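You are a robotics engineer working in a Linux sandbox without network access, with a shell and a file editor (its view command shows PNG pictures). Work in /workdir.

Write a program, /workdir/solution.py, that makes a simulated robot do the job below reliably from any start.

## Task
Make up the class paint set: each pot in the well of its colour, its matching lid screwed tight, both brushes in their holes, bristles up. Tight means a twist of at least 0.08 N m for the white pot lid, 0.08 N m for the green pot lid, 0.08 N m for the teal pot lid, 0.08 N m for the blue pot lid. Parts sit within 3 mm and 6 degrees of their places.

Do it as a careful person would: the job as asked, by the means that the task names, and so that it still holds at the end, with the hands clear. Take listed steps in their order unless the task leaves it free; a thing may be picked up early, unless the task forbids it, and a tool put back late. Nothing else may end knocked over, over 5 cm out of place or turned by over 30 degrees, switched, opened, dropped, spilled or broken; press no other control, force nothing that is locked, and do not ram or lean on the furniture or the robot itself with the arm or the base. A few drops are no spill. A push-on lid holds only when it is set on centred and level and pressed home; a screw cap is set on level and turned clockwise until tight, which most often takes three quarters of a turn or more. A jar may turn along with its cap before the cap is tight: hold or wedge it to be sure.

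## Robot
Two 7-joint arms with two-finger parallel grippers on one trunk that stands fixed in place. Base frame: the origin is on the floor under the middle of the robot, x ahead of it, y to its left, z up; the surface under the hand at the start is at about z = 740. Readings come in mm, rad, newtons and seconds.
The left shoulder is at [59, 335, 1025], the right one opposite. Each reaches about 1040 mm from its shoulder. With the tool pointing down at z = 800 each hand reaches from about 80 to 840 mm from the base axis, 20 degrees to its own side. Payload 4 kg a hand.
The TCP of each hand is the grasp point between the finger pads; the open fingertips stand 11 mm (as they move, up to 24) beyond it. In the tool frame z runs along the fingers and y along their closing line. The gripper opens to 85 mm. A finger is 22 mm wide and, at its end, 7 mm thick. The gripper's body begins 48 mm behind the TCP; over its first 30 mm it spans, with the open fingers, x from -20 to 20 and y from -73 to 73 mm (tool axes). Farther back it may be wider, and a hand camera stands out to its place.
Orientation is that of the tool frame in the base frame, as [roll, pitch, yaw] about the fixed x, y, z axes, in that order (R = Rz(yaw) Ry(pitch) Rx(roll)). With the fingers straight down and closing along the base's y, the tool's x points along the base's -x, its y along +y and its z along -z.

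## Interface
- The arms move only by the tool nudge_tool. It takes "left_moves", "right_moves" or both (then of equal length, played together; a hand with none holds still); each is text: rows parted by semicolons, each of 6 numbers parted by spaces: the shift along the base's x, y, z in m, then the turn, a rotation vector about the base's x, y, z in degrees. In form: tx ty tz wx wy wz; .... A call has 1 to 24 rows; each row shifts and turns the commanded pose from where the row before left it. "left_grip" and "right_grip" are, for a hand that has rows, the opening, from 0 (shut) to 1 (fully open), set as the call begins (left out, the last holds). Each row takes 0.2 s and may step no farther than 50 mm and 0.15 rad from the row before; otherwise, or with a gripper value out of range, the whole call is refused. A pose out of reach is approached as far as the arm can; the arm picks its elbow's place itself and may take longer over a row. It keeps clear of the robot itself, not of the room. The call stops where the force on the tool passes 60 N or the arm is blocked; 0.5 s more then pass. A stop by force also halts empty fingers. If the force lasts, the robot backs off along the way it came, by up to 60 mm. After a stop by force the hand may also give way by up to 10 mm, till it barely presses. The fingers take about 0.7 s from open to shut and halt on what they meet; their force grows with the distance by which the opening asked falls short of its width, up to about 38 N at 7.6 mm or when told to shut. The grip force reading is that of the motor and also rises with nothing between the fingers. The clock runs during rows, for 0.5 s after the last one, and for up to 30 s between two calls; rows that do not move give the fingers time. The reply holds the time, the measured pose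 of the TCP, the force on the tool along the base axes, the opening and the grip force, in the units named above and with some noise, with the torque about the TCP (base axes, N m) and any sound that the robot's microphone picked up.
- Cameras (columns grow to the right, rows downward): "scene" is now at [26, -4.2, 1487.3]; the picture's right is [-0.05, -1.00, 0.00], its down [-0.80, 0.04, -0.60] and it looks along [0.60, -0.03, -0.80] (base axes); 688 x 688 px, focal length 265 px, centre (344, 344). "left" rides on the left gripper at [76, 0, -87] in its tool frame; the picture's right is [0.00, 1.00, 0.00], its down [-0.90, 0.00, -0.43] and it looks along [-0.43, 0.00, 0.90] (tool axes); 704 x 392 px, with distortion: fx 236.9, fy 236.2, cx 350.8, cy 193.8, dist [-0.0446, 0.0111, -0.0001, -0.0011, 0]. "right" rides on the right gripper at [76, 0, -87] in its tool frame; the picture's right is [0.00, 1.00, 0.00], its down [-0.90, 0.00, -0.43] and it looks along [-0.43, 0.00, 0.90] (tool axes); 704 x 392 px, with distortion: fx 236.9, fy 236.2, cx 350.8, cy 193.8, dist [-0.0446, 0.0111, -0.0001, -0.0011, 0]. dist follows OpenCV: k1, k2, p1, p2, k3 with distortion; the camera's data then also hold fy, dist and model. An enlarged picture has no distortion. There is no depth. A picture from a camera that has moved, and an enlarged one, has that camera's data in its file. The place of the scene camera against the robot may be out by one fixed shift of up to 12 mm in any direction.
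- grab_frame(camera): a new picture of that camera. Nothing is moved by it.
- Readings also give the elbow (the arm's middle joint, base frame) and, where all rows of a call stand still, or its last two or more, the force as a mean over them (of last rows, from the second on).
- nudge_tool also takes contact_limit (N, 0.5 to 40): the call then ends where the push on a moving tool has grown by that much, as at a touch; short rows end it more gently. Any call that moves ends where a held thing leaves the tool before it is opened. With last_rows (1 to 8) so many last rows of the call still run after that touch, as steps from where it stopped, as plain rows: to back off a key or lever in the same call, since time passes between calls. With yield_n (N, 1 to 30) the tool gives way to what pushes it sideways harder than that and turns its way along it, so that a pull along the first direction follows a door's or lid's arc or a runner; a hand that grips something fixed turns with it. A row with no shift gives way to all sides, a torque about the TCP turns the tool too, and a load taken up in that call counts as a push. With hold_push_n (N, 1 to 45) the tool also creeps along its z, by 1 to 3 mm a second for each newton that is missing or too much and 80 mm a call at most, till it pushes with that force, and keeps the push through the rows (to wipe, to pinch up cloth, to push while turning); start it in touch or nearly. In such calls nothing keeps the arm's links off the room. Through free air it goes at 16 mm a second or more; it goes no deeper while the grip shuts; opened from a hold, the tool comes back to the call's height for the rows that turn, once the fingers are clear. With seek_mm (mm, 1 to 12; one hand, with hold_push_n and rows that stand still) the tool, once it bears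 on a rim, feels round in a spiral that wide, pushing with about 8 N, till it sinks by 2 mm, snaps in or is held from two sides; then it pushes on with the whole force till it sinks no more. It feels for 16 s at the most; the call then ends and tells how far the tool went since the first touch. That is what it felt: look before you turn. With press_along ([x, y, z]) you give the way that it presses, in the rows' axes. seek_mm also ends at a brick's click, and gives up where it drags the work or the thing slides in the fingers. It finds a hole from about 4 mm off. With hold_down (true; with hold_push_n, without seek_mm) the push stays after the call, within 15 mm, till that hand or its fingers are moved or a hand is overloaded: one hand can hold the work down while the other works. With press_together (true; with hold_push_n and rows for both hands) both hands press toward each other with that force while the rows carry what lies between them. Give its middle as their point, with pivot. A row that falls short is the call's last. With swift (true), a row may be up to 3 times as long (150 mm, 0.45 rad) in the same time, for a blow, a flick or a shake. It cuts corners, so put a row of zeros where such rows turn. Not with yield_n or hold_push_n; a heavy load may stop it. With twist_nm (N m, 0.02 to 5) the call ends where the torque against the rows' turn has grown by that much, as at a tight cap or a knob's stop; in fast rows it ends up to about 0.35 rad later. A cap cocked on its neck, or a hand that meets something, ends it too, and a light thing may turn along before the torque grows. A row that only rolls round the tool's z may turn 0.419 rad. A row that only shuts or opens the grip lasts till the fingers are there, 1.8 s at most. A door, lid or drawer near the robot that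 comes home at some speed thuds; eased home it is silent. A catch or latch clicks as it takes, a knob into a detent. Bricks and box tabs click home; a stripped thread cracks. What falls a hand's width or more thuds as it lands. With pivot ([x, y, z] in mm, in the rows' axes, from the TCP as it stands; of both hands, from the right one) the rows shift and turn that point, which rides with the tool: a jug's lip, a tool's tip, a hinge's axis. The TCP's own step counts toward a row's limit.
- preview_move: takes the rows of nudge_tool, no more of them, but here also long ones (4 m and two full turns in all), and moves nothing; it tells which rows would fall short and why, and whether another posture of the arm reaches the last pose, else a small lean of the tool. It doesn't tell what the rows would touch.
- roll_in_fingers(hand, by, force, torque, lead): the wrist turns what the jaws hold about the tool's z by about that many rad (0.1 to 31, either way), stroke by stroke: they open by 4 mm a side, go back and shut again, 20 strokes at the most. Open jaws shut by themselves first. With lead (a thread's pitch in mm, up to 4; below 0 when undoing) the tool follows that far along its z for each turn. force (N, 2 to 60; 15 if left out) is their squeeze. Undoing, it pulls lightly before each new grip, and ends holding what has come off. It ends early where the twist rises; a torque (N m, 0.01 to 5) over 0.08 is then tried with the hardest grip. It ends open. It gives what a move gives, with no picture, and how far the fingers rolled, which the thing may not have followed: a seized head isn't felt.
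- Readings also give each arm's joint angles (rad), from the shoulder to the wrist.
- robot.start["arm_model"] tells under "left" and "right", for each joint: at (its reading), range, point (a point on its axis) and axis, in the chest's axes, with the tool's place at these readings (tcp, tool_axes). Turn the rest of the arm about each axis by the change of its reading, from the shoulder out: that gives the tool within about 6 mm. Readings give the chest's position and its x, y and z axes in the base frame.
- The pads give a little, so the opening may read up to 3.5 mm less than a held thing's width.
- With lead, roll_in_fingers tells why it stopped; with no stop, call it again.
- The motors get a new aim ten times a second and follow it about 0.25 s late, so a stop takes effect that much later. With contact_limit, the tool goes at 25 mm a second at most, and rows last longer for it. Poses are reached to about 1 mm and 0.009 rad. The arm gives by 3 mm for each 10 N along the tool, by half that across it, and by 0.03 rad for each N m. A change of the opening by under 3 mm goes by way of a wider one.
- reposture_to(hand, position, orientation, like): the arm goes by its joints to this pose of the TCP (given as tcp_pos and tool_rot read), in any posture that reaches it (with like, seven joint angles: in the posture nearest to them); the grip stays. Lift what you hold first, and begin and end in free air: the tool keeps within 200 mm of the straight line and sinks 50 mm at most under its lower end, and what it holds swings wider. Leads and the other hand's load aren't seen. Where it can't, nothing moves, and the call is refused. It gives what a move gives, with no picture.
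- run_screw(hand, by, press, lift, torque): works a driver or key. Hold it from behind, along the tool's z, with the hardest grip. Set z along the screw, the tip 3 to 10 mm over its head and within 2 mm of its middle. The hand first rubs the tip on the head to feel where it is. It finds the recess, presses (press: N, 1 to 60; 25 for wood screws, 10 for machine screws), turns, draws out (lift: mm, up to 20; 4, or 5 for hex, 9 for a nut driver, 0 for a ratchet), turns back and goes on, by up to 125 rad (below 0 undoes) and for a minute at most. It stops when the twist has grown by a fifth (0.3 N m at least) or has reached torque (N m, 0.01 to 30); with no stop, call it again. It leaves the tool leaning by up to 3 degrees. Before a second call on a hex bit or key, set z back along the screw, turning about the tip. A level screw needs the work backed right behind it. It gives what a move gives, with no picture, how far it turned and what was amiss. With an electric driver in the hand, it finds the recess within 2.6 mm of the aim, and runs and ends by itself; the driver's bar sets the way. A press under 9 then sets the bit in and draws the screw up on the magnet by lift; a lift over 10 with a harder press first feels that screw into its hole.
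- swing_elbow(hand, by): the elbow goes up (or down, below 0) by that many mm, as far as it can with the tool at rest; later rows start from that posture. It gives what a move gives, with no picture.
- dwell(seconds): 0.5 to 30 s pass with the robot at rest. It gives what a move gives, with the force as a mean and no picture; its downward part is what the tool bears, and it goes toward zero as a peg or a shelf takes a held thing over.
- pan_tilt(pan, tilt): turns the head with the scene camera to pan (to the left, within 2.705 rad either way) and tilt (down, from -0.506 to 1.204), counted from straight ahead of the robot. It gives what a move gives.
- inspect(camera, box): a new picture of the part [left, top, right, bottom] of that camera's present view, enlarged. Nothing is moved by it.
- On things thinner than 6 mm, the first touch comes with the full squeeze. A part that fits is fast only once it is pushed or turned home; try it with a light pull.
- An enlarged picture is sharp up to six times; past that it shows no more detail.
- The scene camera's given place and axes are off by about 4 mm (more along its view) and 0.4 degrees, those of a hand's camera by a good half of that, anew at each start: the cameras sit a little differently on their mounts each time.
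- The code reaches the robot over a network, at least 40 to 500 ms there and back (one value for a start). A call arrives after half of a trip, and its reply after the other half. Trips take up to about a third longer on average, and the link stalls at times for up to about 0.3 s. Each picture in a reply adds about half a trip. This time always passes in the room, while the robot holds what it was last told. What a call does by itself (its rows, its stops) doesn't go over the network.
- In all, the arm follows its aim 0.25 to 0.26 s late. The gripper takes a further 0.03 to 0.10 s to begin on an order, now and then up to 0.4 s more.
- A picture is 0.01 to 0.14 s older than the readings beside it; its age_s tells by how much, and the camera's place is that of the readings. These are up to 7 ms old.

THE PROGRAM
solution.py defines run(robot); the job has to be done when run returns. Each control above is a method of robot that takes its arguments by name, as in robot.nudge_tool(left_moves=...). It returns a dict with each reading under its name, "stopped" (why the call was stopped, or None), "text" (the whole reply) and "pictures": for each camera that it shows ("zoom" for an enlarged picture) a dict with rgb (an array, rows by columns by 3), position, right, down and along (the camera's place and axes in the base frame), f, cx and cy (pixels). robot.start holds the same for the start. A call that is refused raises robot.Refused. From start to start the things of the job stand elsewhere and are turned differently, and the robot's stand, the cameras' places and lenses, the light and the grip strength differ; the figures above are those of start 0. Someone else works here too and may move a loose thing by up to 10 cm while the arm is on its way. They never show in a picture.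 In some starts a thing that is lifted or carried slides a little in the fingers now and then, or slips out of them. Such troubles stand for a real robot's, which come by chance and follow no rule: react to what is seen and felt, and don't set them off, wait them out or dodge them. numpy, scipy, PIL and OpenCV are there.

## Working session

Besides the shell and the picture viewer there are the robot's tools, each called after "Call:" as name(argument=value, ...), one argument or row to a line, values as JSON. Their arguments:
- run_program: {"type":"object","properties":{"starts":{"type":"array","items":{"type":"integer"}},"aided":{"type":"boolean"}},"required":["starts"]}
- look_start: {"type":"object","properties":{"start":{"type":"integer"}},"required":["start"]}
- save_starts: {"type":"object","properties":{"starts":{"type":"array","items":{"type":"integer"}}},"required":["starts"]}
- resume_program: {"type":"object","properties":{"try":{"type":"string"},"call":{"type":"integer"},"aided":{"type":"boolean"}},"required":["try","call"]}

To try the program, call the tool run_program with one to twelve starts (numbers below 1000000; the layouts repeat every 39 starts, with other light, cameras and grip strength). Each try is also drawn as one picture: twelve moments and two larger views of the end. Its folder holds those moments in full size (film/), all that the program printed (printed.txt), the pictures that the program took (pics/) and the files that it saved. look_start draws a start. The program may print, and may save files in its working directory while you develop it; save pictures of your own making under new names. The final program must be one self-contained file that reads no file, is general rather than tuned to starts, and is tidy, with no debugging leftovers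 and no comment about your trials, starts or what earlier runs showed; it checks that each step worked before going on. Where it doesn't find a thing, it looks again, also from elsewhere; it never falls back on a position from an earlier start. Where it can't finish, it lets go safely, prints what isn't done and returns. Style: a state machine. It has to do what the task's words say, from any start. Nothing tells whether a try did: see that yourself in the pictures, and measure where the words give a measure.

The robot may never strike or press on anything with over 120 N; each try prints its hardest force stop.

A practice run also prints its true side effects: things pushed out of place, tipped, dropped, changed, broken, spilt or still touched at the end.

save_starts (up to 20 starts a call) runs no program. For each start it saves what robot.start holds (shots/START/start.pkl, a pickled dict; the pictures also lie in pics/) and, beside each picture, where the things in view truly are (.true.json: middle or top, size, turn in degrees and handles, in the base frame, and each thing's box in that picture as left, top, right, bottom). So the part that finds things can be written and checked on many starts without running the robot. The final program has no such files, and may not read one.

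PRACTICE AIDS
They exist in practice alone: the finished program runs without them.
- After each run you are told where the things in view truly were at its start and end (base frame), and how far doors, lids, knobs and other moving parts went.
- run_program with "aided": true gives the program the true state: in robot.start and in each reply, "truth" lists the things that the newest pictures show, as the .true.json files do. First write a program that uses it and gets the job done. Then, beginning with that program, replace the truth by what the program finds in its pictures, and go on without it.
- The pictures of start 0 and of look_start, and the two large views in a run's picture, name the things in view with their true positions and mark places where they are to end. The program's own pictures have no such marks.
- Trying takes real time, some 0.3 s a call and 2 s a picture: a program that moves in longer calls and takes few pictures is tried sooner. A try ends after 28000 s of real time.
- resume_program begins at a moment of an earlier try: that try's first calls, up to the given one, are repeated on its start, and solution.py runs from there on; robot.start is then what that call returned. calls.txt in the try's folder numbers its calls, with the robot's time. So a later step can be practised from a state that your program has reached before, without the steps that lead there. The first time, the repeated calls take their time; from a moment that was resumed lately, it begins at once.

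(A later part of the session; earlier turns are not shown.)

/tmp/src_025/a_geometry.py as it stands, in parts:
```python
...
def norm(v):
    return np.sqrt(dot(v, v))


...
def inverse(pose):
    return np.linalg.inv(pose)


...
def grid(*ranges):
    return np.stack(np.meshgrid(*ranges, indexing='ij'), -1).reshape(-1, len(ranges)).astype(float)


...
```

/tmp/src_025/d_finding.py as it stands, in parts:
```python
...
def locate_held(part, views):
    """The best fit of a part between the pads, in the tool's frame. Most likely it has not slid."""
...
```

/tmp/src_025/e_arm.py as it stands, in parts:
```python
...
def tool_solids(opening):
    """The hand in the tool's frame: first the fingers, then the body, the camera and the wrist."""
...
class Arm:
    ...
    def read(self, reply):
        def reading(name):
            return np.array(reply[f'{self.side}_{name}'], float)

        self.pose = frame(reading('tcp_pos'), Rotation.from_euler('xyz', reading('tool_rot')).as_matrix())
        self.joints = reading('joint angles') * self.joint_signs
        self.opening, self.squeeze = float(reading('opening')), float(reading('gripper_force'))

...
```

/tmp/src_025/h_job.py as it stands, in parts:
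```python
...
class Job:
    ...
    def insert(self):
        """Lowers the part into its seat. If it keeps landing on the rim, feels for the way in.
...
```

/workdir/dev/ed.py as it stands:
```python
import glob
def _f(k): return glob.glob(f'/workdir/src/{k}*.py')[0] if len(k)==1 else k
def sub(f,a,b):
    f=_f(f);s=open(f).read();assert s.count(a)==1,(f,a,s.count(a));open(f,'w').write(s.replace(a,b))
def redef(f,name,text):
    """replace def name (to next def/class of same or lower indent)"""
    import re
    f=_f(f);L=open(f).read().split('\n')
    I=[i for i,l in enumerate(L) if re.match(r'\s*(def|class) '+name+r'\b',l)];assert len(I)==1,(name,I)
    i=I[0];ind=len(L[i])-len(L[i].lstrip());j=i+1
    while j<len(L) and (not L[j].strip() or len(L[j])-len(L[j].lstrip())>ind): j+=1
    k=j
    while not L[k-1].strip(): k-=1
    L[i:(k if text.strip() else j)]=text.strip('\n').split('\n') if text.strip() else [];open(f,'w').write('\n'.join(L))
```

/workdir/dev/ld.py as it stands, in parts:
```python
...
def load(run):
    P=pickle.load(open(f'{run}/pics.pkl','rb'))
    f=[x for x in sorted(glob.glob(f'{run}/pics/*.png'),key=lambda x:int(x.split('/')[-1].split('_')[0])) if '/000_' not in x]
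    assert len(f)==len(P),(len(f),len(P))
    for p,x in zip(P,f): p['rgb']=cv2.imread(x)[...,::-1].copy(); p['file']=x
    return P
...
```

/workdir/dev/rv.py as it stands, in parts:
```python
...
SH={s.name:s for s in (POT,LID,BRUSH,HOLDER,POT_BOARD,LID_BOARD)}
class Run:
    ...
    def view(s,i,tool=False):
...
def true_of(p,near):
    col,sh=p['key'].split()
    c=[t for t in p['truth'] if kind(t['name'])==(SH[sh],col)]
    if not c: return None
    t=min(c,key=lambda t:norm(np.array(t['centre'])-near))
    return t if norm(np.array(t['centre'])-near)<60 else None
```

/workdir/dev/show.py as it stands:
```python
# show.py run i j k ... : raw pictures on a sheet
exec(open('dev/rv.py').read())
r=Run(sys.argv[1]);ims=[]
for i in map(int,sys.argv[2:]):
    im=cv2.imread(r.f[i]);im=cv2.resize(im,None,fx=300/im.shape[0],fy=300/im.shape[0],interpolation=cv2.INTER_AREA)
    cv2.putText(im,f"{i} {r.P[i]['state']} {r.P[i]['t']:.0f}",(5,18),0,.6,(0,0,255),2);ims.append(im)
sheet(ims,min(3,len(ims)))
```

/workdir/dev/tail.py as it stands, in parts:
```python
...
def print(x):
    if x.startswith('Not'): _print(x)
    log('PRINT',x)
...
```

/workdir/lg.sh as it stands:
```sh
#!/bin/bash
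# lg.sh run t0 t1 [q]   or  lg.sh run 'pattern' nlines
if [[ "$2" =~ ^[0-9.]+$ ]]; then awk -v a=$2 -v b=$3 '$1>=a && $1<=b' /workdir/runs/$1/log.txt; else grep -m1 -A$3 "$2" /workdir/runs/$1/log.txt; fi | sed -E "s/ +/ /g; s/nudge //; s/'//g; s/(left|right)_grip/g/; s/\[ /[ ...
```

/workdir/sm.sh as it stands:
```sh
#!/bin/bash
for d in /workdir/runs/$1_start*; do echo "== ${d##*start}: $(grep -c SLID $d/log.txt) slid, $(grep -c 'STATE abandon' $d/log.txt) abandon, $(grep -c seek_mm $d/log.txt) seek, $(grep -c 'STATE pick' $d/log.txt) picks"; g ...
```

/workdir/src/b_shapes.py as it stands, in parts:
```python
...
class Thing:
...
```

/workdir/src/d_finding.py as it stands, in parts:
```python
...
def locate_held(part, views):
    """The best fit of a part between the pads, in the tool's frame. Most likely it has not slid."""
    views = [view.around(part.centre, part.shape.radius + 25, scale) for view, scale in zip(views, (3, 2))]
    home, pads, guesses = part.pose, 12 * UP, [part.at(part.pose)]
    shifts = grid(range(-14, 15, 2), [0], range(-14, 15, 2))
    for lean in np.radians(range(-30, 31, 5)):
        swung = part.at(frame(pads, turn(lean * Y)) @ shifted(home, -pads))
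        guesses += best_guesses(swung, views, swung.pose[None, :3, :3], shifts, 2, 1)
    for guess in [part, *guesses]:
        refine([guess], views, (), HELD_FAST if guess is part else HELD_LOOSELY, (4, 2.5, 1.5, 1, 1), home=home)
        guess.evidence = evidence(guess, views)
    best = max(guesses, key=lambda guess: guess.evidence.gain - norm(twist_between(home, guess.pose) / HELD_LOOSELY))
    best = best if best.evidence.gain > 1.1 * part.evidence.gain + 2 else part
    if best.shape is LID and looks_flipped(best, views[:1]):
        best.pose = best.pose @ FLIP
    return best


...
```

Call:
run_program(
  starts=[90,91,92,93,94,95,96,97,98,99,100,101],
  aided=true,
)

```text
start 90: the program ran to its end; ended at 917 s after 608 calls; force stops 0; side effects: none; picture: runs/025_start90/film.png
truly, at the start (base frame, mm): paint pot holder middle [492.0, 61.0, 754.0], turned -135.0 degrees; white enamel pot middle [502.0, 198.0, 758.0], turned 167.0 degrees; green enamel pot middle [712.0, 69.0, 766.0], turned 35.0 degrees; teal enamel pot middle [692.0, 318.0, 778.0], turned -99.0 degrees; blue enamel pot middle [526.0, 484.0, 766.0], turned -24.0 degrees; chubby yellow brush middle [686.0, -266.0, 821.0], turned -96.0 degrees; chubby yellow brush middle [693.0, -197.0, 821.0], turned -96.0 degrees; white pot lid middle [711.0, -337.0, 756.0], turned 47.0 degrees; green pot lid middle [447.0, -161.0, 746.0], turned 35.0 degrees; teal pot lid middle [534.0, -348.0, 746.0], turned 40.0 degrees; blue pot lid middle [626.0, -322.0, 764.0], turned -50.0 degrees; lid board middle [609.0, -229.0, 749.0], turned -96.0 degrees; pot board middle [608.0, 355.0, 746.0], turned -90.0 degrees
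truly, at the end (base frame, mm): paint pot holder middle [492.0, 61.0, 754.0], turned -135.0 degrees; white enamel pot middle [553.0, 140.0, 778.0], turned -47.0 degrees; green enamel pot middle [506.0, 93.0, 778.0], turned 44.0 degrees; teal enamel pot middle [460.0, 46.0, 778.0], turned -47.0 degrees; blue enamel pot middle [413.0, 0.0, 778.0], turned -47.0 degrees; chubby yellow brush middle [475.0, -16.0, 827.0], turned -77.0 degrees; chubby yellow brush middle [569.0, 76.0, 827.0], turned -64.0 degrees; white pot lid middle [553.0, 140.0, 801.0], turned -62.0 degrees; green pot lid middle [506.0, 93.0, 801.0], turned -132.0 degrees; teal pot lid middle [460.0, 46.0, 801.0], turned -164.0 degrees; blue pot lid middle [413.0, 0.0, 801.0], turned 175.0 degrees; pot board middle [608.0, 355.0, 746.0], turned -90.0 degrees; lid board middle [609.0, -229.0, 749.0], turned -96.0 degrees

start 91: the program ran to its end; ended at 1156 s after 682 calls; force stops 0; side effects: none; picture: runs/025_start91/film.png
truly, at the start (base frame, mm): paint pot holder middle [461.0, -76.0, 754.0], turned 112.0 degrees; white enamel pot middle [454.0, 223.0, 766.0], turned 16.0 degrees; green enamel pot middle [608.0, 310.0, 778.0], turned -30.0 degrees; teal enamel pot middle [662.0, 11.0, 766.0], turned -100.0 degrees; blue enamel pot middle [744.0, 217.0, 758.0], turned 93.0 degrees; chubby yellow brush middle [688.0, -409.0, 821.0], turned -85.0 degrees; chubby yellow brush middle [682.0, -340.0, 821.0], turned -85.0 degrees; white pot lid middle [629.0, -532.0, 746.0], turned 106.0 degrees; green pot lid middle [620.0, -149.0, 746.0], turned -56.0 degrees; teal pot lid middle [538.0, -392.0, 764.0], turned 6.0 degrees; blue pot lid middle [550.0, -452.0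, 764.0], turned 91.0 degrees; pot board middle [607.0, 212.0, 746.0], turned -90.0 degrees; lid board middle [606.0, -386.0, 749.0], turned -85.0 degrees; leaflet middle [869.0, -53.0, 873.0], turned -92.0 degrees
truly, at the end (base frame, mm): paint pot holder middle [461.0, -76.0, 754.0], turned 112.0 degrees; white enamel pot middle [509.0, -163.0, 778.0], turned 20.0 degrees; green enamel pot middle [484.0, -102.0, 778.0], turned -70.0 degrees; teal enamel pot middle [459.0, -41.0, 778.0], turned -160.0 degrees; blue enamel pot middle [435.0, 21.0, 778.0], turned 20.0 degrees; chubby yellow brush middle [395.0, -31.0, 827.0], turned -45.0 degrees; chubby yellow brush middle [444.0, -153.0, 827.0], turned -59.0 degrees; white pot lid middle [509.0, -163.0, 801.0], turned -141.0 degrees; green pot lid middle [484.0, -102.0, 801.0], turned 131.0 degrees; teal pot lid middle [459.0, -41.0, 801.0], turned -124.0 degrees; blue pot lid middle [435.0, 21.0, 801.0], turned -33.0 degrees; lid board middle [606.0, -386.0, 749.0], turned -85.0 degrees; pot board middle [606.0, 212.0, 746.0], turned -89.0 degrees; orange t-shirt middle [867.0, -458.0, 781.0], its own corners (two of the hem, then the upper outer ends) [[849.0, -490.0, 745.0], [856.0, -430.0, 746.0], [838.0, -362.0, 745.0], [902.0, -522.0, 745.0]], the middle of its top edge [860.0, -425.0, 802.0], 16% lying open

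start 92: the program ran to its end; ended at 1121 s after 650 calls; force stops 0; side effects: none; picture: runs/025_start92/film.png
truly, at the start (base frame, mm): paint pot holder middle [578.0, -24.0, 754.0], turned 172.0 degrees; white enamel pot middle [478.0, 349.0, 772.0], turned 129.0 degrees; green enamel pot middle [685.0, 158.0, 766.0], turned 171.0 degrees; teal enamel pot middle [456.0, 311.0, 758.0], turned -126.0 degrees; blue enamel pot middle [564.0, 404.0, 778.0], turned 36.0 degrees; chubby yellow brush middle [657.0, -329.0, 821.0], turned -98.0 degrees; chubby yellow brush middle [666.0, -260.0, 821.0], turned -98.0 degrees; white pot lid middle [485.0, -418.0, 746.0], turned 90.0 degrees; green pot lid middle [623.0, -150.0, 746.0], turned 70.0 degrees; teal pot lid middle [517.0, -237.0, 764.0], turned 146.0 degrees; blue pot lid middle [613.0, 111.0, 746.0], turned -33.0 degrees; lid board middle [582.0, -289.0, 749.0], turned -98.0 degrees; pot board middle [608.0, 305.0, 746.0], turned -90.0 degrees
truly, at the end (base frame, mm): paint pot holder middle [578.0, -24.0, 754.0], turned 172.0 degrees; white enamel pot middle [678.0, -26.0, 778.0], turned 170.0 degrees; green enamel pot middle [613.0, -17.0, 778.0], turned 170.0 degrees; teal enamel pot middle [547.0, -8.0, 778.0], turned 81.0 degrees; blue enamel pot middle [482.0, 1.0, 778.0], turned -10.0 degrees; chubby yellow brush middle [507.0, -59.0, 827.0], turned -59.0 degrees; chubby yellow brush middle [637.0, -77.0, 827.0], turned -85.0 degrees; white pot lid middle [678.0, -26.0, 801.0], turned 166.0 degrees; green pot lid middle [613.0, -17.0, 801.0], turned 120.0 degrees; teal pot lid middle [547.0, -8.0, 801.0], turned -16.0 degrees; blue pot lid middle [482.0, 1.0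, 801.0], turned 131.0 degrees; lid board middle [582.0, -289.0, 749.0], turned -98.0 degrees; pot board middle [608.0, 305.0, 746.0], turned -90.0 degrees

start 93: the program ran to its end; ended at 915 s after 573 calls; force stops 0; side effects: none; picture: runs/025_start93/film.png
truly, at the start (base frame, mm): paint pot holder middle [604.0, 70.0, 754.0], turned 16.0 degrees; white enamel pot middle [620.0, 424.0, 778.0], turned -42.0 degrees; green enamel pot middle [664.0, 249.0, 778.0], turned 91.0 degrees; teal enamel pot middle [504.0, 313.0, 766.0], turned 33.0 degrees; blue enamel pot middle [587.0, 355.0, 778.0], turned -37.0 degrees; chubby yellow brush middle [720.0, -247.0, 821.0], turned -84.0 degrees; chubby yellow brush middle [712.0, -178.0, 821.0], turned -84.0 degrees; white pot lid middle [561.0, -188.0, 764.0], turned 87.0 degrees; green pot lid middle [633.0, -282.0, 764.0], turned -50.0 degrees; teal pot lid middle [516.0, -141.0, 756.0], turned 99.0 degrees; blue pot lid middle [706.0, -359.0, 746.0], turned -17.0 degrees; lid board middle [637.0, -226.0, 749.0], turned -84.0 degrees; pot board middle [672.0, 347.0, 746.0], turned -98.0 degrees; leaflet middle [913.0, 100.0, 873.0], turned -89.0 degrees
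truly, at the end (base frame, mm): paint pot holder middle [604.0, 70.0, 754.0], turned 16.0 degrees; white enamel pot middle [512.0, 32.0, 778.0], turned -166.0 degrees; green enamel pot middle [575.0, 50.0, 778.0], turned 104.0 degrees; teal enamel pot middle [639.0, 68.0, 778.0], turned 14.0 degrees; blue enamel pot middle [702.0, 86.0, 778.0], turned 14.0 degrees; chubby yellow brush middle [655.0, 131.0, 827.0], turned -64.0 degrees; chubby yellow brush middle [528.0, 95.0, 827.0], turned -50.0 degrees; white pot lid middle [512.0, 32.0, 801.0], turned -61.0 degrees; green pot lid middle [575.0, 50.0, 801.0], turned 162.0 degrees; teal pot lid middle [639.0, 68.0, 801.0], turned -158.0 degrees; blue pot lid middle [702.0, 86.0, 801.0], turned -120.0 degrees; pot board middle [672.0, 347.0, 746.0], turned -98.0 degrees; lid board middle [637.0, -226.0, 749.0], turned -84.0 degrees

start 94: the program ran to its end; ended at 979 s after 658 calls; force stops 0; side effects: none; picture: runs/025_start94/film.png
truly, at the start (base frame, mm): paint pot holder middle [522.0, -85.0, 754.0], turned -45.0 degrees; white enamel pot middle [608.0, 239.0, 778.0], turned 87.0 degrees; green enamel pot middle [572.0, 336.0, 766.0], turned 0.0 degrees; teal enamel pot middle [690.0, 326.0, 766.0], turned -132.0 degrees; blue enamel pot middle [745.0, 110.0, 778.0], turned -168.0 degrees; chubby yellow brush middle [738.0, -395.0, 821.0], turned -90.0 degrees; chubby yellow brush middle [738.0, -325.0, 821.0], turned -90.0 degrees; white pot lid middle [575.0, -315.0, 764.0], turned -123.0 degrees; green pot lid middle [527.0, -493.0, 746.0], turned -31.0 degrees; teal pot lid middle [773.0, -457.0, 757.0], turned 51.0 degrees; blue pot lid middle [596.0, -406.0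, 764.0], turned 96.0 degrees; pot board middle [634.0, 195.0, 746.0], turned -88.0 degrees; lid board middle [658.0, -365.0, 749.0], turned -90.0 degrees
truly, at the end (base frame, mm): paint pot holder middle [522.0, -84.0, 754.0], turned -45.0 degrees; white enamel pot middle [443.0, -23.0, 778.0], turned 43.0 degrees; green enamel pot middle [490.0, -70.0, 778.0], turned -46.0 degrees; teal enamel pot middle [536.0, -117.0, 778.0], turned -137.0 degrees; blue enamel pot middle [583.0, -163.0, 778.0], turned 133.0 degrees; chubby yellow brush middle [600.0, -100.0, 827.0], turned 105.0 degrees; chubby yellow brush middle [507.0, -7.0, 827.0], turned -62.0 degrees; white pot lid middle [443.0, -23.0, 801.0], turned 93.0 degrees; green pot lid middle [490.0, -70.0, 801.0], turned -177.0 degrees; teal pot lid middle [536.0, -117.0, 801.0], turned -148.0 degrees; blue pot lid middle [583.0, -163.0, 801.0], turned -63.0 degrees; lid board middle [658.0, -362.0, 749.0], turned -89.0 degrees; pot board middle [634.0, 195.0, 746.0], turned -88.0 degrees

start 95: the program ran to its end; ended at 925 s after 588 calls; force stops 0; side effects: none; picture: runs/025_start95/film.png
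truly, at the start (base frame, mm): paint pot holder middle [505.0, 95.0, 754.0], turned 15.0 degrees; white enamel pot middle [452.0, 342.0, 758.0], turned -5.0 degrees; green enamel pot middle [564.0, 336.0, 778.0], turned -146.0 degrees; teal enamel pot middle [580.0, 425.0, 778.0], turned -92.0 degrees; blue enamel pot middle [677.0, 478.0, 778.0], turned 71.0 degrees; chubby yellow brush middle [688.0, -195.0, 821.0], turned -90.0 degrees; chubby yellow brush middle [688.0, -125.0, 821.0], turned -90.0 degrees; white pot lid middle [531.0, -136.0, 764.0], turned 36.0 degrees; green pot lid middle [622.0, -229.0, 764.0], turned 40.0 degrees; teal pot lid middle [693.0, -38.0, 746.0], turned 10.0 degrees; blue pot lid middle [567.0, -305.0, 746.0], turned -120.0 degrees; lid board middle [608.0, -165.0, 749.0], turned -90.0 degrees; pot board middle [608.0, 405.0, 746.0], turned -90.0 degrees; leaflet middle [859.0, 115.0, 873.0], turned -86.0 degrees; orange t-shirt middle [867.0, -258.0, 781.0], its own corners (two of the hem, then the upper outer ends) [[849.0, -290.0, 745.0], [856.0, -230.0, 746.0], [838.0, -162.0, 745.0], [902.0, -322.0, 745.0]], the middle of its top edge [860.0, -225.0, 802.0], 16% lying open; grey shirt basket middle [863.0, -250.0, 770.0], turned -90.0 degrees
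truly, at the end (base frame, mm): paint pot holder middle [505.0, 95.0, 754.0], turned 15.0 degrees; white enamel pot middle [413.0, 57.0, 778.0], turned 14.0 degrees; green enamel pot middle [477.0, 75.0, 778.0], turned 104.0 degrees; teal enamel pot middle [540.0, 92.0, 778.0], turned -76.0 degrees; blue enamel pot middle [604.0, 110.0, 778.0], turned 103.0 degrees; chubby yellow brush middle [429.0, 119.0, 827.0], turned -60.0 degrees; chubby yellow brush middle [557.0, 155.0, 827.0], turned -64.0 degrees; white pot lid middle [413.0, 57.0, 801.0], turned -125.0 degrees; green pot lid middle [477.0, 75.0, 801.0], turned -96.0 degrees; teal pot lid middle [540.0, 92.0, 801.0], turned 161.0 degrees; blue pot lid middle [604.0, 110.0, 801.0], turned 82.0 degrees; pot board middle [608.0, 405.0, 746.0], turned -90.0 degrees; lid board middle [608.0, -165.0, 749.0], turned -90.0 degrees; teal t-shirt middle [869.0, 504.0, 777.0], its own corners (two of the hem, then the upper outer ends) [[804.0, 502.0, 745.0], [858.0, 496.0, 746.0], [905.0, 405.0, 745.0], [816.0, 577.0, 745.0]], the middle of its top edge [936.0, 492.0, 746.0], 18% lying open

start 96: the program ran to its end; ended at 856 s after 538 calls; force stops 0; side effects: none; picture: runs/025_start96/film.png
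truly, at the start (base frame, mm): paint pot holder middle [612.0, 25.0, 754.0], turned 8.0 degrees; white enamel pot middle [737.0, 334.0, 778.0], turned -95.0 degrees; green enamel pot middle [562.0, 265.0, 758.0], turned 38.0 degrees; teal enamel pot middle [816.0, 158.0, 766.0], turned 162.0 degrees; blue enamel pot middle [571.0, 434.0, 766.0], turned 171.0 degrees; chubby yellow brush middle [777.0, -294.0, 821.0], turned -79.0 degrees; chubby yellow brush middle [764.0, -225.0, 821.0], turned -79.0 degrees; white pot lid middle [658.0, -199.0, 764.0], turned 71.0 degrees; green pot lid middle [598.0, -232.0, 764.0], turned 99.0 degrees; teal pot lid middle [742.0, -156.0, 756.0], turned 97.0 degrees; blue pot lid middle [634.0, -413.0, 746.0], turned 172.0 degrees; lid board middle [693.0, -279.0, 749.0], turned -79.0 degrees; pot board middle [707.0, 352.0, 746.0], turned -87.0 degrees
truly, at the end (base frame, mm): paint pot holder middle [613.0, 24.0, 754.0], turned 7.0 degrees; white enamel pot middle [516.0, -1.0, 778.0], turned -84.0 degrees; green enamel pot middle [581.0, 8.0, 778.0], turned 6.0 degrees; teal enamel pot middle [647.0, 16.0, 778.0], turned -174.0 degrees; blue enamel pot middle [712.0, 25.0, 778.0], turned -174.0 degrees; chubby yellow brush middle [672.0, 77.0, 827.0], turned -49.0 degrees; chubby yellow brush middle [541.0, 60.0, 827.0], turned -54.0 degrees; white pot lid middle [516.0, -1.0, 801.0], turned -87.0 degrees; green pot lid middle [581.0, 8.0, 801.0], turned -62.0 degrees; teal pot lid middle [647.0, 16.0, 801.0], turned -138.0 degrees; blue pot lid middle [712.0, 25.0, 801.0], turned 95.0 degrees; pot board middle [707.0, 352.0, 746.0], turned -87.0 degrees; lid board middle [693.0, -279.0, 749.0], turned -79.0 degrees

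start 97: the program ran to its end; ended at 1087 s after 628 calls; force stops 0; side effects: none; picture: runs/025_start97/film.png
truly, at the start (base frame, mm): paint pot holder middle [669.0, 23.0, 754.0], turned -108.0 degrees; white enamel pot middle [691.0, 219.0, 778.0], turned -176.0 degrees; green enamel pot middle [778.0, 472.0, 758.0], turned -116.0 degrees; teal enamel pot middle [615.0, 276.0, 778.0], turned -63.0 degrees; blue enamel pot middle [649.0, 462.0, 758.0], turned 165.0 degrees; chubby yellow brush middle [733.0, -316.0, 821.0], turned -88.0 degrees; chubby yellow brush middle [731.0, -246.0, 821.0], turned -88.0 degrees; white pot lid middle [508.0, 11.0, 746.0], turned 62.0 degrees; green pot lid middle [638.0, -331.0, 764.0], turned -131.0 degrees; teal pot lid middle [521.0, -72.0, 746.0], turned 89.0 degrees; blue pot lid middle [523.0, -299.0, 746.0], turned -132.0 degrees; lid board middle [652.0, -289.0, 749.0], turned -88.0 degrees; pot board middle [674.0, 312.0, 746.0], turned -85.0 degrees
truly, at the end (base frame, mm): paint pot holder middle [669.0, 23.0, 754.0], turned -108.0 degrees; white enamel pot middle [688.0, 120.0, 778.0], turned 160.0 degrees; green enamel pot middle [668.0, 58.0, 778.0], turned -109.0 degrees; teal enamel pot middle [647.0, -5.0, 778.0], turned -109.0 degrees; blue enamel pot middle [627.0, -68.0, 778.0], turned 161.0 degrees; chubby yellow brush middle [691.0, -54.0, 827.0], turned -62.0 degrees; chubby yellow brush middle [731.0, 72.0, 827.0], turned -71.0 degrees; white pot lid middle [688.0, 120.0, 801.0], turned -102.0 degrees; green pot lid middle [668.0, 58.0, 801.0], turned 83.0 degrees; teal pot lid middle [647.0, -5.0, 801.0], turned -98.0 degrees; blue pot lid middle [627.0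, -68.0, 801.0], turned 63.0 degrees; pot board middle [674.0, 312.0, 746.0], turned -85.0 degrees; lid board middle [652.0, -289.0, 749.0], turned -88.0 degrees

start 98: the program ran to its end; ended at 1142 s after 611 calls; force stops 0; side effects: none; picture: runs/025_start98/film.png
truly, at the start (base frame, mm): paint pot holder middle [472.0, 87.0, 754.0], turned 176.0 degrees; white enamel pot middle [641.0, 312.0, 778.0], turned -4.0 degrees; green enamel pot middle [712.0, 148.0, 766.0], turned 110.0 degrees; teal enamel pot middle [743.0, 303.0, 770.0], turned 13.0 degrees; blue enamel pot middle [585.0, 438.0, 766.0], turned 97.0 degrees; chubby yellow brush middle [688.0, -295.0, 821.0], turned -90.0 degrees; chubby yellow brush middle [688.0, -225.0, 821.0], turned -90.0 degrees; white pot lid middle [719.0, -362.0, 756.0], turned -109.0 degrees; green pot lid middle [601.0, -154.0, 756.0], turned -107.0 degrees; teal pot lid middle [551.0, -80.0, 746.0], turned 8.0 degrees; blue pot lid middle [599.0, -408.0, 746.0], turned 57.0 degrees; pot board middle [608.0, 305.0, 746.0], turned -90.0 degrees
truly, at the end (base frame, mm): paint pot holder middle [472.0, 87.0, 754.0], turned 176.0 degrees; white enamel pot middle [572.0, 92.0, 778.0], turned -6.0 degrees; green enamel pot middle [506.0, 97.0, 778.0], turned -6.0 degrees; teal enamel pot middle [440.0, 102.0, 778.0], turned 84.0 degrees; blue enamel pot middle [374.0, 106.0, 778.0], turned 85.0 degrees; chubby yellow brush middle [403.0, 48.0, 827.0], turned -35.0 degrees; chubby yellow brush middle [535.0, 38.0, 827.0], turned -65.0 degrees; white pot lid middle [572.0, 92.0, 801.0], turned 98.0 degrees; green pot lid middle [506.0, 97.0, 801.0], turned 109.0 degrees; teal pot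 lid middle [440.0, 102.0, 801.0], turned -139.0 degrees; blue pot lid middle [374.0, 106.0, 801.0], turned -57.0 degrees; pot board middle [608.0, 305.0, 746.0], turned -90.0 degrees; lid board middle [608.0, -265.0, 749.0], turned -90.0 degrees

start 99: the program ran to its end; ended at 1002 s after 613 calls; force stops 0; side effects: none; picture: runs/025_start99/film.png
truly, at the start (base frame, mm): paint pot holder middle [595.0, 25.0, 754.0], turned -87.0 degrees; white enamel pot middle [471.0, 100.0, 766.0], turned 133.0 degrees; green enamel pot middle [443.0, 345.0, 758.0], turned -170.0 degrees; teal enamel pot middle [638.0, 375.0, 778.0], turned 4.0 degrees; blue enamel pot middle [743.0, 469.0, 758.0], turned -145.0 degrees; chubby yellow brush middle [656.0, -318.0, 821.0], turned -93.0 degrees; chubby yellow brush middle [659.0, -248.0, 821.0], turned -93.0 degrees; white pot lid middle [602.0, -195.0, 764.0], turned -155.0 degrees; green pot lid middle [540.0, -361.0, 764.0], turned 146.0 degrees; teal pot lid middle [719.0, -19.0, 746.0], turned 130.0 degrees; blue pot lid middle [442.0, -23.0, 746.0], turned 148.0 degrees; pot board middle [607.0, 323.0, 746.0], turned -93.0 degrees; lid board middle [578.0, -285.0, 749.0], turned -93.0 degrees
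truly, at the end (base frame, mm): paint pot holder middle [593.0, 24.0, 754.0], turned -87.0 degrees; white enamel pot middle [576.0, 122.0, 778.0], turned -178.0 degrees; green enamel pot middle [580.0, 56.0, 778.0], turned -89.0 degrees; teal enamel pot middle [583.0, -9.0, 778.0], turned 3.0 degrees; blue enamel pot middle [586.0, -76.0, 778.0], turned 91.0 degrees; chubby yellow brush middle [641.0, -41.0, 827.0], turned -68.0 degrees; chubby yellow brush middle [634.0, 92.0, 827.0], turned -66.0 degrees; white pot lid middle [576.0, 122.0, 801.0], turned 63.0 degrees; green pot lid middle [580.0, 56.0, 801.0], turned -3.0 degrees; teal pot lid middle [583.0, -9.0, 801.0], turned -47.0 degrees; blue pot lid middle [586.0, -76.0, 801.0], turned -36.0 degrees; pot board middle [607.0, 323.0, 746.0], turned -93.0 degrees; lid board middle [578.0, -285.0, 749.0], turned -93.0 degrees

start 100: the program ran to its end; ended at 843 s after 577 calls; force stops 0; side effects: none; picture: runs/025_start100/film.png
truly, at the start (base frame, mm): paint pot holder middle [598.0, 20.0, 754.0], turned -90.0 degrees; white enamel pot middle [689.0, 321.0, 778.0], turned -89.0 degrees; green enamel pot middle [698.0, 381.0, 778.0], turned 76.0 degrees; teal enamel pot middle [598.0, 325.0, 778.0], turned 139.0 degrees; blue enamel pot middle [719.0, -56.0, 766.0], turned 76.0 degrees; chubby yellow brush middle [688.0, -295.0, 821.0], turned -90.0 degrees; chubby yellow brush middle [688.0, -225.0, 821.0], turned -90.0 degrees; white pot lid middle [439.0, 77.0, 746.0], turned 26.0 degrees; green pot lid middle [723.0, -145.0, 746.0], turned 95.0 degrees; teal pot lid middle [613.0, -154.0, 756.0], turned -173.0 degrees; blue pot lid middle [594.0, -395.0, 746.0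], turned 59.0 degrees; lid board middle [608.0, -265.0, 749.0], turned -90.0 degrees; pot board middle [608.0, 325.0, 746.0], turned -102.0 degrees
truly, at the end (base frame, mm): paint pot holder middle [598.0, 20.0, 754.0], turned -90.0 degrees; white enamel pot middle [586.0, 119.0, 778.0], turned -2.0 degrees; green enamel pot middle [586.0, 53.0, 778.0], turned -2.0 degrees; teal enamel pot middle [586.0, -13.0, 778.0], turned 178.0 degrees; blue enamel pot middle [586.0, -79.0, 778.0], turned 89.0 degrees; chubby yellow brush middle [642.0, 86.0, 827.0], turned -89.0 degrees; chubby yellow brush middle [642.0, -45.0, 827.0], turned -68.0 degrees; white pot lid middle [586.0, 119.0, 801.0], turned -131.0 degrees; green pot lid middle [586.0, 53.0, 801.0], turned -99.0 degrees; teal pot lid middle [586.0, -13.0, 801.0], turned -49.0 degrees; blue pot lid middle [586.0, -79.0, 801.0], turned -22.0 degrees; pot board middle [608.0, 325.0, 746.0], turned -102.0 degrees; lid board middle [608.0, -265.0, 749.0], turned -90.0 degrees

start 101: the program ran to its end; ended at 1665 s after 953 calls; force stops 0; side effects: none; picture: runs/025_start101/film.png
truly, at the start (base frame, mm): paint pot holder middle [649.0, 25.0, 754.0], turned -72.0 degrees; white enamel pot middle [496.0, 116.0, 766.0], turned -64.0 degrees; green enamel pot middle [447.0, 392.0, 758.0], turned -102.0 degrees; teal enamel pot middle [604.0, 395.0, 778.0], turned -88.0 degrees; blue enamel pot middle [719.0, 450.0, 758.0], turned 152.0 degrees; chubby yellow brush middle [658.0, -296.0, 821.0], turned -96.0 degrees; chubby yellow brush middle [665.0, -227.0, 821.0], turned -96.0 degrees; white pot lid middle [463.0, -346.0, 756.0], turned 152.0 degrees; green pot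 lid middle [568.0, -287.0, 764.0], turned -44.0 degrees; teal pot lid middle [443.0, -59.0, 746.0], turned -25.0 degrees; blue pot lid middle [628.0, -409.0, 746.0], turned -131.0 degrees; pot board middle [608.0, 305.0, 746.0], turned -90.0 degrees; lid board middle [582.0, -258.0, 749.0], turned -96.0 degrees; leaflet middle [870.0, 48.0, 873.0], turned -90.0 degrees
truly, at the end (base frame, mm): paint pot holder middle [645.0, 70.0, 754.0], turned -71.0 degrees; white enamel pot middle [601.0, 161.0, 778.0], turned 19.0 degrees; green enamel pot middle [623.0, 98.0, 778.0], turned 19.0 degrees; teal enamel pot middle [644.0, 35.0, 778.0], turned -161.0 degrees; blue enamel pot middle [666.0, -28.0, 778.0], turned -161.0 degrees; chubby yellow brush middle [707.0, 22.0, 827.0], turned -101.0 degrees; chubby yellow brush middle [665.0, 147.0, 827.0], turned 77.0 degrees; white pot lid middle [601.0, 161.0, 801.0], turned -142.0 degrees; green pot lid middle [623.0, 98.0, 801.0], turned 156.0 degrees; teal pot lid middle [644.0, 35.0, 801.0], turned 177.0 degrees; blue pot lid middle [666.0, -28.0, 801.0], turned 27.0 degrees; pot board middle [605.0, 322.0, 746.0], turned -87.0 degrees; lid board middle [582.0, -258.0, 749.0], turned -96.0 degrees
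```

```bash
cd /workdir; ./sm.sh 025; cat runs/025_*/printed.txt; grep -h " ev wood" runs/025_*/log.txt | awk '{print $NF, $4}' | sort -n | head -4 | tr '\n' ' '; grep "slab moved\|seek_mm\|PRINT\|STATE drag\|make_room" runs/025_start101/log.txt | sed -E 's/ +/ /g; s/\{.*\}//' | cut -c1-120
```

```text
== 100: 1 slid, 0 abandon, 0 seek, 11 picks
== 101: 11 slid, 0 abandon, 0 seek, 21 picks
 3 carry, blue lid: the held thing left the tool
 1 carry, yellow brush: there is no room to put it down
 1 insert, yellow brush: the holder has moved
 1 pick, blue lid: the arm cannot get there
 1 put_down, blue pot: it is not in the fingers
 1 survey, yellow brush: the held thing left the tool
== 90: 0 slid, 0 abandon, 0 seek, 12 picks
 1 carry, teal pot: the held thing left the tool
== 91: 3 slid, 0 abandon, 0 seek, 14 picks
 1 put_down, white lid: it is not in the fingers
== 92: 0 slid, 0 abandon, 0 seek, 14 picks
 1 pick, white lid: the arm cannot get there
== 93: 1 slid, 0 abandon, 0 seek, 11 picks
== 94: 5 slid, 1 abandon, 0 seek, 14 picks
 1 abandon, yellow brush: the held thing left the tool
 1 drag, yellow brush: no grip clears the things round it, and what it rests on would be dragged along
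 1 pick, green lid: it has moved
== 95: 0 slid, 0 abandon, 0 seek, 11 picks
== 96: 0 slid, 0 abandon, 0 seek, 10 picks
== 97: 1 slid, 0 abandon, 2 seek, 12 picks
== 98: 1 slid, 0 abandon, 0 seek, 12 picks
 1 carry, green pot: the held thing left the tool
 1 measure, white lid: it is not where it seemed to be
 1 pick, blue pot: it has moved
== 99: 1 slid, 0 abandon, 1 seek, 12 picks
0.81 pot 0.84 lid 0.84 pot 0.84 pot  228.8 PRINT put_down, blue pot: it is not in the fingers
 781.8 PRINT carry, blue lid: stopped in row 16 (right hand): the held thing left the tool; the commanded pose is now th
 837.9 PRINT carry, blue lid: stopped in row 24 (left hand): the held thing left the tool; the commanded pose is now the
 865.0 PRINT pick, blue lid: the arm cannot get there
1056.0 PRINT carry, blue lid: stopped in row 16 (right hand): the held thing left the tool; the commanded pose is now th
1389.6 PRINT insert, yellow brush: the holder has moved
1404.0 slab moved wood holder [-4. 45. 0. -0. 0. 1.3]
1404.0 slab moved wood pot board [-2.2 1. -0. -0. 0. 2.8]
1430.5 PRINT carry, yellow brush: there is no room to put it down
1445.5 PRINT survey, yellow brush: stopped in row 2 (right hand): the held thing left the tool; the commanded pose is no
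```

```bash
cd /workdir && cat > dev/t27.py <<'E'
import pickle,numpy as np,sys
P=pickle.load(open(f'runs/{sys.argv[1]}/pics.pkl','rb'))
last={}
for i,p in enumerate(P):
    for t in p['truth'] or []:
        if 'holder' in t['name'] or 'board' in t['name']:
            c=np.r_[t['centre'][:2],t['yaw']]
            if t['name'] in last and abs(c-last[t['name']][0]).max()>1: print(i,last[t['name']][1],p['t'],p['state'],p['key'],t['name'],c-last[t['name']][0])
            last[t['name']]=c,p['t']
E
python dev/t27.py 025_start101; python dev/t27.py 025_start94; ./lg.sh 025_start101 1340 1470 | cut -c1-125
```

```text
223 1352.7 1360.1 insert yellow brush paint pot holder [-4. 45.  1.]
223 1352.7 1360.1 insert yellow brush pot board [-3. 17.  3.]
172 865.4 871.8 insert yellow brush lid board [0. 3. 1.]
1343.8 #779 r [649.3 -228.1 935.] F [0.3 0.8 -0.1] Mz 0.01 op 20.5 0.0 
1345.4 #781 r {g: 0.24} [650. -228.2 935.2] F [-0.5 0.4 1.] Mz 0.02 op 20.5 0.1 
1349.5 #782 r {cl: 4} [664.3 -226.8 857.8] F [-0.1 0.3 -0.1] Mz 0.02 op 20.5 0.1 
1349.5 approach fix [1.55 0.35 0.] err [0.3 -0.4 1.4 -0.3 0.2 -0.2] tool z [0.17 0.02 -0.99] w 11.5
1351.1 #783 r {g: 0.0} [664.2 -226.8 857.5] F [0.8 0.1 0.8] Mz 0.01 op 11.7 43.6 
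1352.7 #784 r [663.8 -227.1 882.4] F [0. -0.1 0.4] Mz 0.03 op 8.7 39.9 
1352.7 STATE carry yellow brush pic 221
1352.7 in hand SLID [-1.5 -0.8 1.4 -0.2 1. -0.]
1360.1 #788 r [670. 100.6 898.8] F [0. -1.2 1.1] Mz 0.02 op 8.5 43.5 
1360.1 STATE insert yellow brush pic 223
1360.1 in hand SLID [-3.8 0.8 -2.4 -2.2 -20.8 -0.5]
1360.1 STATE carry yellow brush pic 225
1360.1 in hand SLID [-0.7 -0.6 -0.7 2.9 -11.4 2.1]
1368.2 #794 r [657.2 98. 902.7] F [-0.7 -0.7 8.8] Mz -0.07 op 9.0 44.0 
1368.2 STATE insert yellow brush pic 227
1368.2 in hand SLID [-2.5 0.3 -0.4 -0.1 -10.2 -0.]
1368.2 STATE carry yellow brush pic 229
1368.2 in hand [-0. -0. 0. 0.1 0.1 0.1]
1375.3 #800 r [655.8 93.6 899.9] F [-1.1 -1.8 11.7] Mz -0.04 op 9.0 44.1 
1375.3 STATE insert yellow brush pic 231
1375.3 in hand SLID [-3.9 -0.3 0.5 1. -5.9 1.7]
1375.3 STATE carry yellow brush pic 233
1375.3 in hand [-0. -0.1 0. 0. 0.3 0.1]
1382.4 #806 r [655.5 88.7 898.3] F [-0.5 -1.4 13.6] Mz -0.05 op 9.0 43.4 
1382.4 STATE insert yellow brush pic 235
1382.4 in hand SLID [-5.4 -0.5 1.2 1. 1.2 1.6]
1382.4 STATE carry yellow brush pic 237
1382.4 in hand [-0. -0. 0. 0. 0.2 0.]
1389.6 #812 r [656.7 91.9 898.5] F [-1.3 0.3 10.5] Mz 0.04 op 9.0 44.0 
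1389.6 STATE insert yellow brush pic 239
1389.6 in hand [-0.7 -0.1 -0. -0.1 1.6 0.4]
1389.6 PRINT insert, yellow brush: the holder has moved
1389.6 STATE recover yellow brush pic 242
1393.3 #816 r {g: 0.0} [656.7 91.7 898.4] F [-0.5 -0.8 10.4] Mz -0.01 op 9.0 43.6 
1393.3 STATE survey yellow brush pic 242
1394.9 #817 r [656. 88.8 988.5] F [0. 0.5 -0.8] Mz -0.01 op 9.0 44.1 
1400.9 #819 r [479.4 -510.7 995.1] F [0. 0.6 0.] Mz -0.01 op 8.5 43.5 
1401.9 #820 r [479.5 -510.6 995.2] F [-0.2 -0.2 -0.5] Mz -0.03 op 8.5 43.2 
1404.0 #821 r repos [480.4 -509.5 1000.7] F [-0.1 0.4 -0.6] Mz 0.02 op 8.5 43.9 
1404.0 slab moved wood holder [-4. 45. 0. -0. 0. 1.3]
1404.0 slab moved wood pot board [-2.2 1. -0. -0. 0. 2.8]
1404.0 STATE carry yellow brush pic 245
1404.0 in hand SLID [-15.4 0.4 14.5 -0.2 -2.2 -0.2]
1415.4 #828 r [625.4 55.6 965.] F [0.2 -0.1 0.5] Mz 0.04 op 8.5 43.5 
1417.3 #829 r [645.3 131.8 918.2] F [0. 0. 0.2] Mz 0.01 op 8.5 44.3 
1417.3 STATE insert yellow brush pic 247
1417.3 in hand SLID [3.9 0.5 -0.3 -2.5 11.7 -2.8]
1417.3 STATE carry yellow brush pic 249
1417.3 in hand [0. 0. 0. -0. 0. -0.]
1428.5 #835 r [469. -19. 891.8] F [-0.9 -0.1 0.1] Mz 0.0 op 8.5 44.0 
1430.5 #836 r [468.5 -19.6 776.7] F [0.3 0.3 0.7] Mz -0.03 op 8.5 43.9 
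1430.5 STATE put_down yellow brush pic 251
1430.5 in hand SLID [-2.1 -0.2 1.1 -0.5 2.1 -0.9]
1430.5 STATE carry yellow brush pic 253
1430.5 in hand [-0. -0.1 0.1 -0. 0.1 -0.]
1430.5 PRINT carry, yellow brush: there is no room to put it down
1430.5 STATE recover yellow brush pic 255
1436.3 #841 r {g: 0.0} [468.3 -19.4 776.9] F [-0.7 0. -0.7] Mz -0.05 op 8.5 43.8 
1436.3 STATE survey yellow brush pic 255
1438.5 #842 r [469.8 -21. 1000.7] F [-0.8 -0.9 0.5] Mz 0.0 op 8.5 44.0 
1444.3 #844 r [476.6 -396.9 999.4] F [0.5 0.7 -0.5] Mz -0.02 op 5.4 1.5 heard: thud
1445.5 #845 r [477.3 -402.3 999.1] F [-0.1 -0.6 0.9] Mz 0.03 op 0.3 31.6 STOP 2: the held thing left the tool; the commanded 
1445.5 PRINT survey, yellow brush: STOP 2: the held thing left the tool; the commanded pose is now the measured one
1445.5 STATE recover yellow brush pic 255
1446.7 #846 r {g: 0.0} [477.1 -401.4 999.2] F [0.6 0. 0.5] Mz -0.01 op 0.3 31.8 
1446.7 STATE survey yellow brush pic 255
1452.5 #848 r [480.3 -509.4 999.5] F [0.1 0.1 -0.2] Mz 0.01 op 0.3 31.7 
1465.5 #849 r repos [480.4 -510.2 999.9] F [-0.2 0.1 -1.2] Mz 0.0 op 0.3 32.1 
1465.5 found yellow brush [422.37 -350.14 745.41] [-0.21 0.98 0.01] [87.25 0.89 0.88]
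1465.5 STATE measure yellow brush pic 258
```

```bash
cd /workdir && cat > dev/t28.py <<'E'
# brush in hand: truth vs belief, all runs
exec(open('dev/rv.py').read())
for d in sorted(sum([glob.glob(f'runs/{a}_*') for a in sys.argv[1:]],[])):
    if not os.path.exists(d+'/pics.pkl'): continue
    P=pickle.load(open(d+'/pics.pkl','rb'));o=[]
    for i,p in enumerate(P[:-2]):
        if p['grip'] is None or p['cam']=='scene' or P[i+1]['cam']!='scene' or P[i+1]['state']!=p['state']: continue
        g=P[i+2]['grip']
        if g is None: continue
        c=(p['tool']@inverse(g))[:3,3];t=true_of(dict(p,truth=p['truth']+P[i+1]['truth']),c)
        if t is None: continue
        e=(np.array(t['centre'])-c)@p['tool'][:3,:3]
        if norm(e)>3.5: o.append(f"{i} {p['key']} op{p['opening']:.1f} {e.round().astype(int)}")
    if o: print(d[5:],*o[:4],sep=' | ')
E
python dev/t28.py 015 016 017 022 023 025; ./lg.sh 025_start94 855 900 | cut -c1-125
```

```text
016_start12 | 179 yellow brush op11.6 [2 0 3]
016_start17 | 119 blue lid op32.2 [-13   1 -50] | 121 blue lid op32.2 [-22   1 -54]
017_start51 | 146 blue lid op33.6 [ 3  0 -2] | 148 blue lid op32.5 [  8   0 -25]
017_start62 | 251 blue pot op36.0 [6 0 2] | 253 blue pot op36.0 [5 0 5] | 255 blue pot op36.0 [5 0 5] | 304 blue pot op36.1 [-6  0  6]
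023_start86 | 70 blue pot op36.0 [8 0 3]
025_start101 | 221 yellow brush op8.7 [-3  1 23] | 223 yellow brush op8.5 [-17   0  22] | 225 yellow brush op8.5 [-16   1  22] | 227 yellow brush op9.0 [-15   1  22]
025_start94 | 172 yellow brush op15.4 [14 33 36]
 857.6 #569 r [739. -393.8 936.6] F [0.2 0.3 -0.2] Mz -0.01 op 20.6 0.0 
 858.8 #571 r {g: 0.24} [737.8 -393.8 936.9] F [-0.6 -0.2 -0.3] Mz -0.02 op 20.6 0.0 
 862.8 #572 r {cl: 4} [737.8 -393.5 856.3] F [-0.6 -0.4 -0.4] Mz 0.02 op 20.6 0.2 
 862.8 approach fix [-0.19 0.15 -0.] err [-0.1 0.4 -0.3 -0.2 0.2 0.1] tool z [-0. -0. -1.] w 11.5
 864.0 #573 r {g: 0.0} [737.8 -393.9 857.2] F [0.5 -0.1 0.9] Mz 0.02 op 12.0 22.3 
 865.4 #574 r [737.9 -394. 881.8] F [-0.6 0. -0.7] Mz 0.02 op 12.0 21.8 
 865.4 STATE carry yellow brush pic 170
 865.4 in hand [-0.1 -0.2 0.1 -0. 0.3 -0.]
 871.8 #578 r [601.5 -101.7 897.5] F [0.6 -0.7 3.3] Mz -0.01 op 15.4 21.9 
 871.8 STATE insert yellow brush pic 172
 871.8 in hand SLID [-1.8 0.3 -1.6 1.2 12.7 -0.2]
 871.8 STATE carry yellow brush pic 174
 871.8 in hand SLID [-0.7 -0.8 0.4 1.8 -5.9 -0.4]
 871.8 STATE abandon yellow brush pic 176
 876.3 #584 r [598.9 -99.5 903.9] F [0.5 0.8 3.2] Mz 0.02 op 0.0 17.7 STOP 2: the held thing left the tool; the commanded pos
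 876.3 PRINT abandon, yellow brush: STOP 2: the held thing left the tool; the commanded pose is now the measured one
 876.3 STATE recover yellow brush pic 176
 877.3 #585 r {g: 0.0} [598.1 -100.2 899.6] F [-0.9 0.5 0.1] Mz -0.01 op 0.0 18.0 
 878.5 #586 r {g: 0.24} [598.1 -100.2 899.5] F [0.6 0.1 0.1] Mz -0.01 op 20.7 0.0 
 880.7 #587 r [598.5 -100.1 978.7] F [0.2 -0.4 1.2] Mz -0.02 op 20.7 0.0 
 880.7 STATE survey yellow brush pic 176
 881.7 #588 r [598.5 -100.2 999.6] F [-0.4 -0.1 0.6] Mz 0.02 op 20.7 0.0 
 886.4 #590 r [479.6 -510. 999.2] F [-0.1 -0.5 0.5] Mz -0.02 op 20.7 0.0 
 887.4 #591 r repos [479.9 -510. 1000.2] F [-0.2 -0.6 0.] Mz 0.0 op 20.7 0.2 
 887.4 slab moved wood lid board [-0.6 2.5 -0. 0. 0. 0.5]
 887.4 found yellow brush [638.04 -132.8 773.41] [-0.74 0.67 0.02] [83.23 0.88 0.91]
 887.4 STATE measure yellow brush pic 179
 896.1 #596 r [609.2 -200.8 959.7] F [0. -0.1 0.1] Mz 0.01 op 20.7 0.1 
 898.9 #599 r [557.1 -50.1 960.7] F [0.9 0.1 -0.4] Mz -0.01 op 20.7 0.1 
 898.9 measured yellow brush [637.45 -132.55 775.21] [-0.74 0.68 0.02]
 898.9 STATE pick yellow brush pic 181
 898.9 STATE make_room yellow brush pic 181
 898.9 STATE drag yellow brush pic 181
 898.9 PRINT drag, yellow brush: no grip clears the things round it, and what it rests on would be dragged along
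 898.9 STATE recover yellow brush pic 181
 898.9 STATE survey yellow brush pic 181
```

```bash
cd /workdir && cat > dev/t29.py <<'E'
exec(open('dev/rv.py').read())
def held(r,i,home=None):
    p=r.P[i];col,sh=p['key'].split()
    hv=r.view(i,True);sv=r.view(i+1);sv.mount=inverse(p['tool'])@sv.mount;sv.blinds=tool_solids(p['opening'])
    part=Thing(SH[sh],inverse(p['last_grip']) if home is None else home,col);h=locate_held(part,[hv,sv])
    c=(p['tool']@h.pose)[:3,3];t=true_of(dict(p,truth=p['truth']+r.P[i+1]['truth']),c)
    return h,part,(np.array(t['centre'])-c)@p['tool'][:3,:3] if t else np.ones(3)*99,[hv,sv]
if __name__=='__main__':
  for n,i in [('025_start101',221),('025_start101',223),('025_start101',245),('025_start101',247),('025_start94',170),('025_start94',172),('023_start86',70)]:
    h,part,e,_=held(Run(n),i);print(n,i,e.round(1),np.array(h.evidence),np.array(part.evidence))
E
python dev/t29.py; python - <<'E'
import sys
sys.path.insert(0,'dev')
from ed import *
sub('d','shifts = grid(range(-14, 15, 2), [0], range(-14, 15, 2))','shifts = grid(range(-14, 15, 2), [0], np.arange(-14, max(15, 0.6 * part.shape.radius), 2))')
E
echo; python dev/t29.py; python dev/show.py 025_start101 221 222 223
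```

```text
025_start101 221 [-3.2  0.7 23.4] [56.6   0.75  0.6 ] [48.63  0.69  0.6 ]
025_start101 223 [-17.1   0.5  21.5] [44.28  0.64  0.77] [-16.99   0.11   0.18]
025_start101 245 [1.5 1.1 1.6] [84.01  0.72  0.83] [53.42  0.57  0.72]
025_start101 247 [-1.7 -0.1  1.4] [13.57  0.77  0.3 ] [-7.45  0.17  0.11]
025_start94 170 [ 0.1 -0.1  1. ] [93.75  0.81  0.72] [93.75  0.81  0.72]
025_start94 172 [13.5 33.5 35.9] [-17.15   0.19   0.1 ] [-22.47   0.13   0.11]
023_start86 70 [ 7.5 -0.   3.2] [45.5   0.42  0.74] [-1.59  0.14  0.59]

025_start101 221 [-2.4  0.2 11.3] [63.72  0.77  0.67] [48.63  0.69  0.6 ]
025_start101 223 [-7.9  1.2 13.6] [61.87  0.76  0.79] [-16.99   0.11   0.18]
025_start101 245 [1.5 1.1 1.6] [84.07  0.72  0.82] [53.42  0.57  0.72]
025_start101 247 [-1.7 -0.1  1.4] [13.57  0.77  0.3 ] [-7.45  0.17  0.11]
025_start94 170 [ 0.1 -0.1  1. ] [93.75  0.81  0.72] [93.75  0.81  0.72]
025_start94 172 [13.5 33.5 35.9] [-17.15   0.19   0.1 ] [-22.47   0.13   0.11]
023_start86 70 [ 3.8 -0.4  1.6] [71.    0.6   0.76] [-1.59  0.14  0.59]
```

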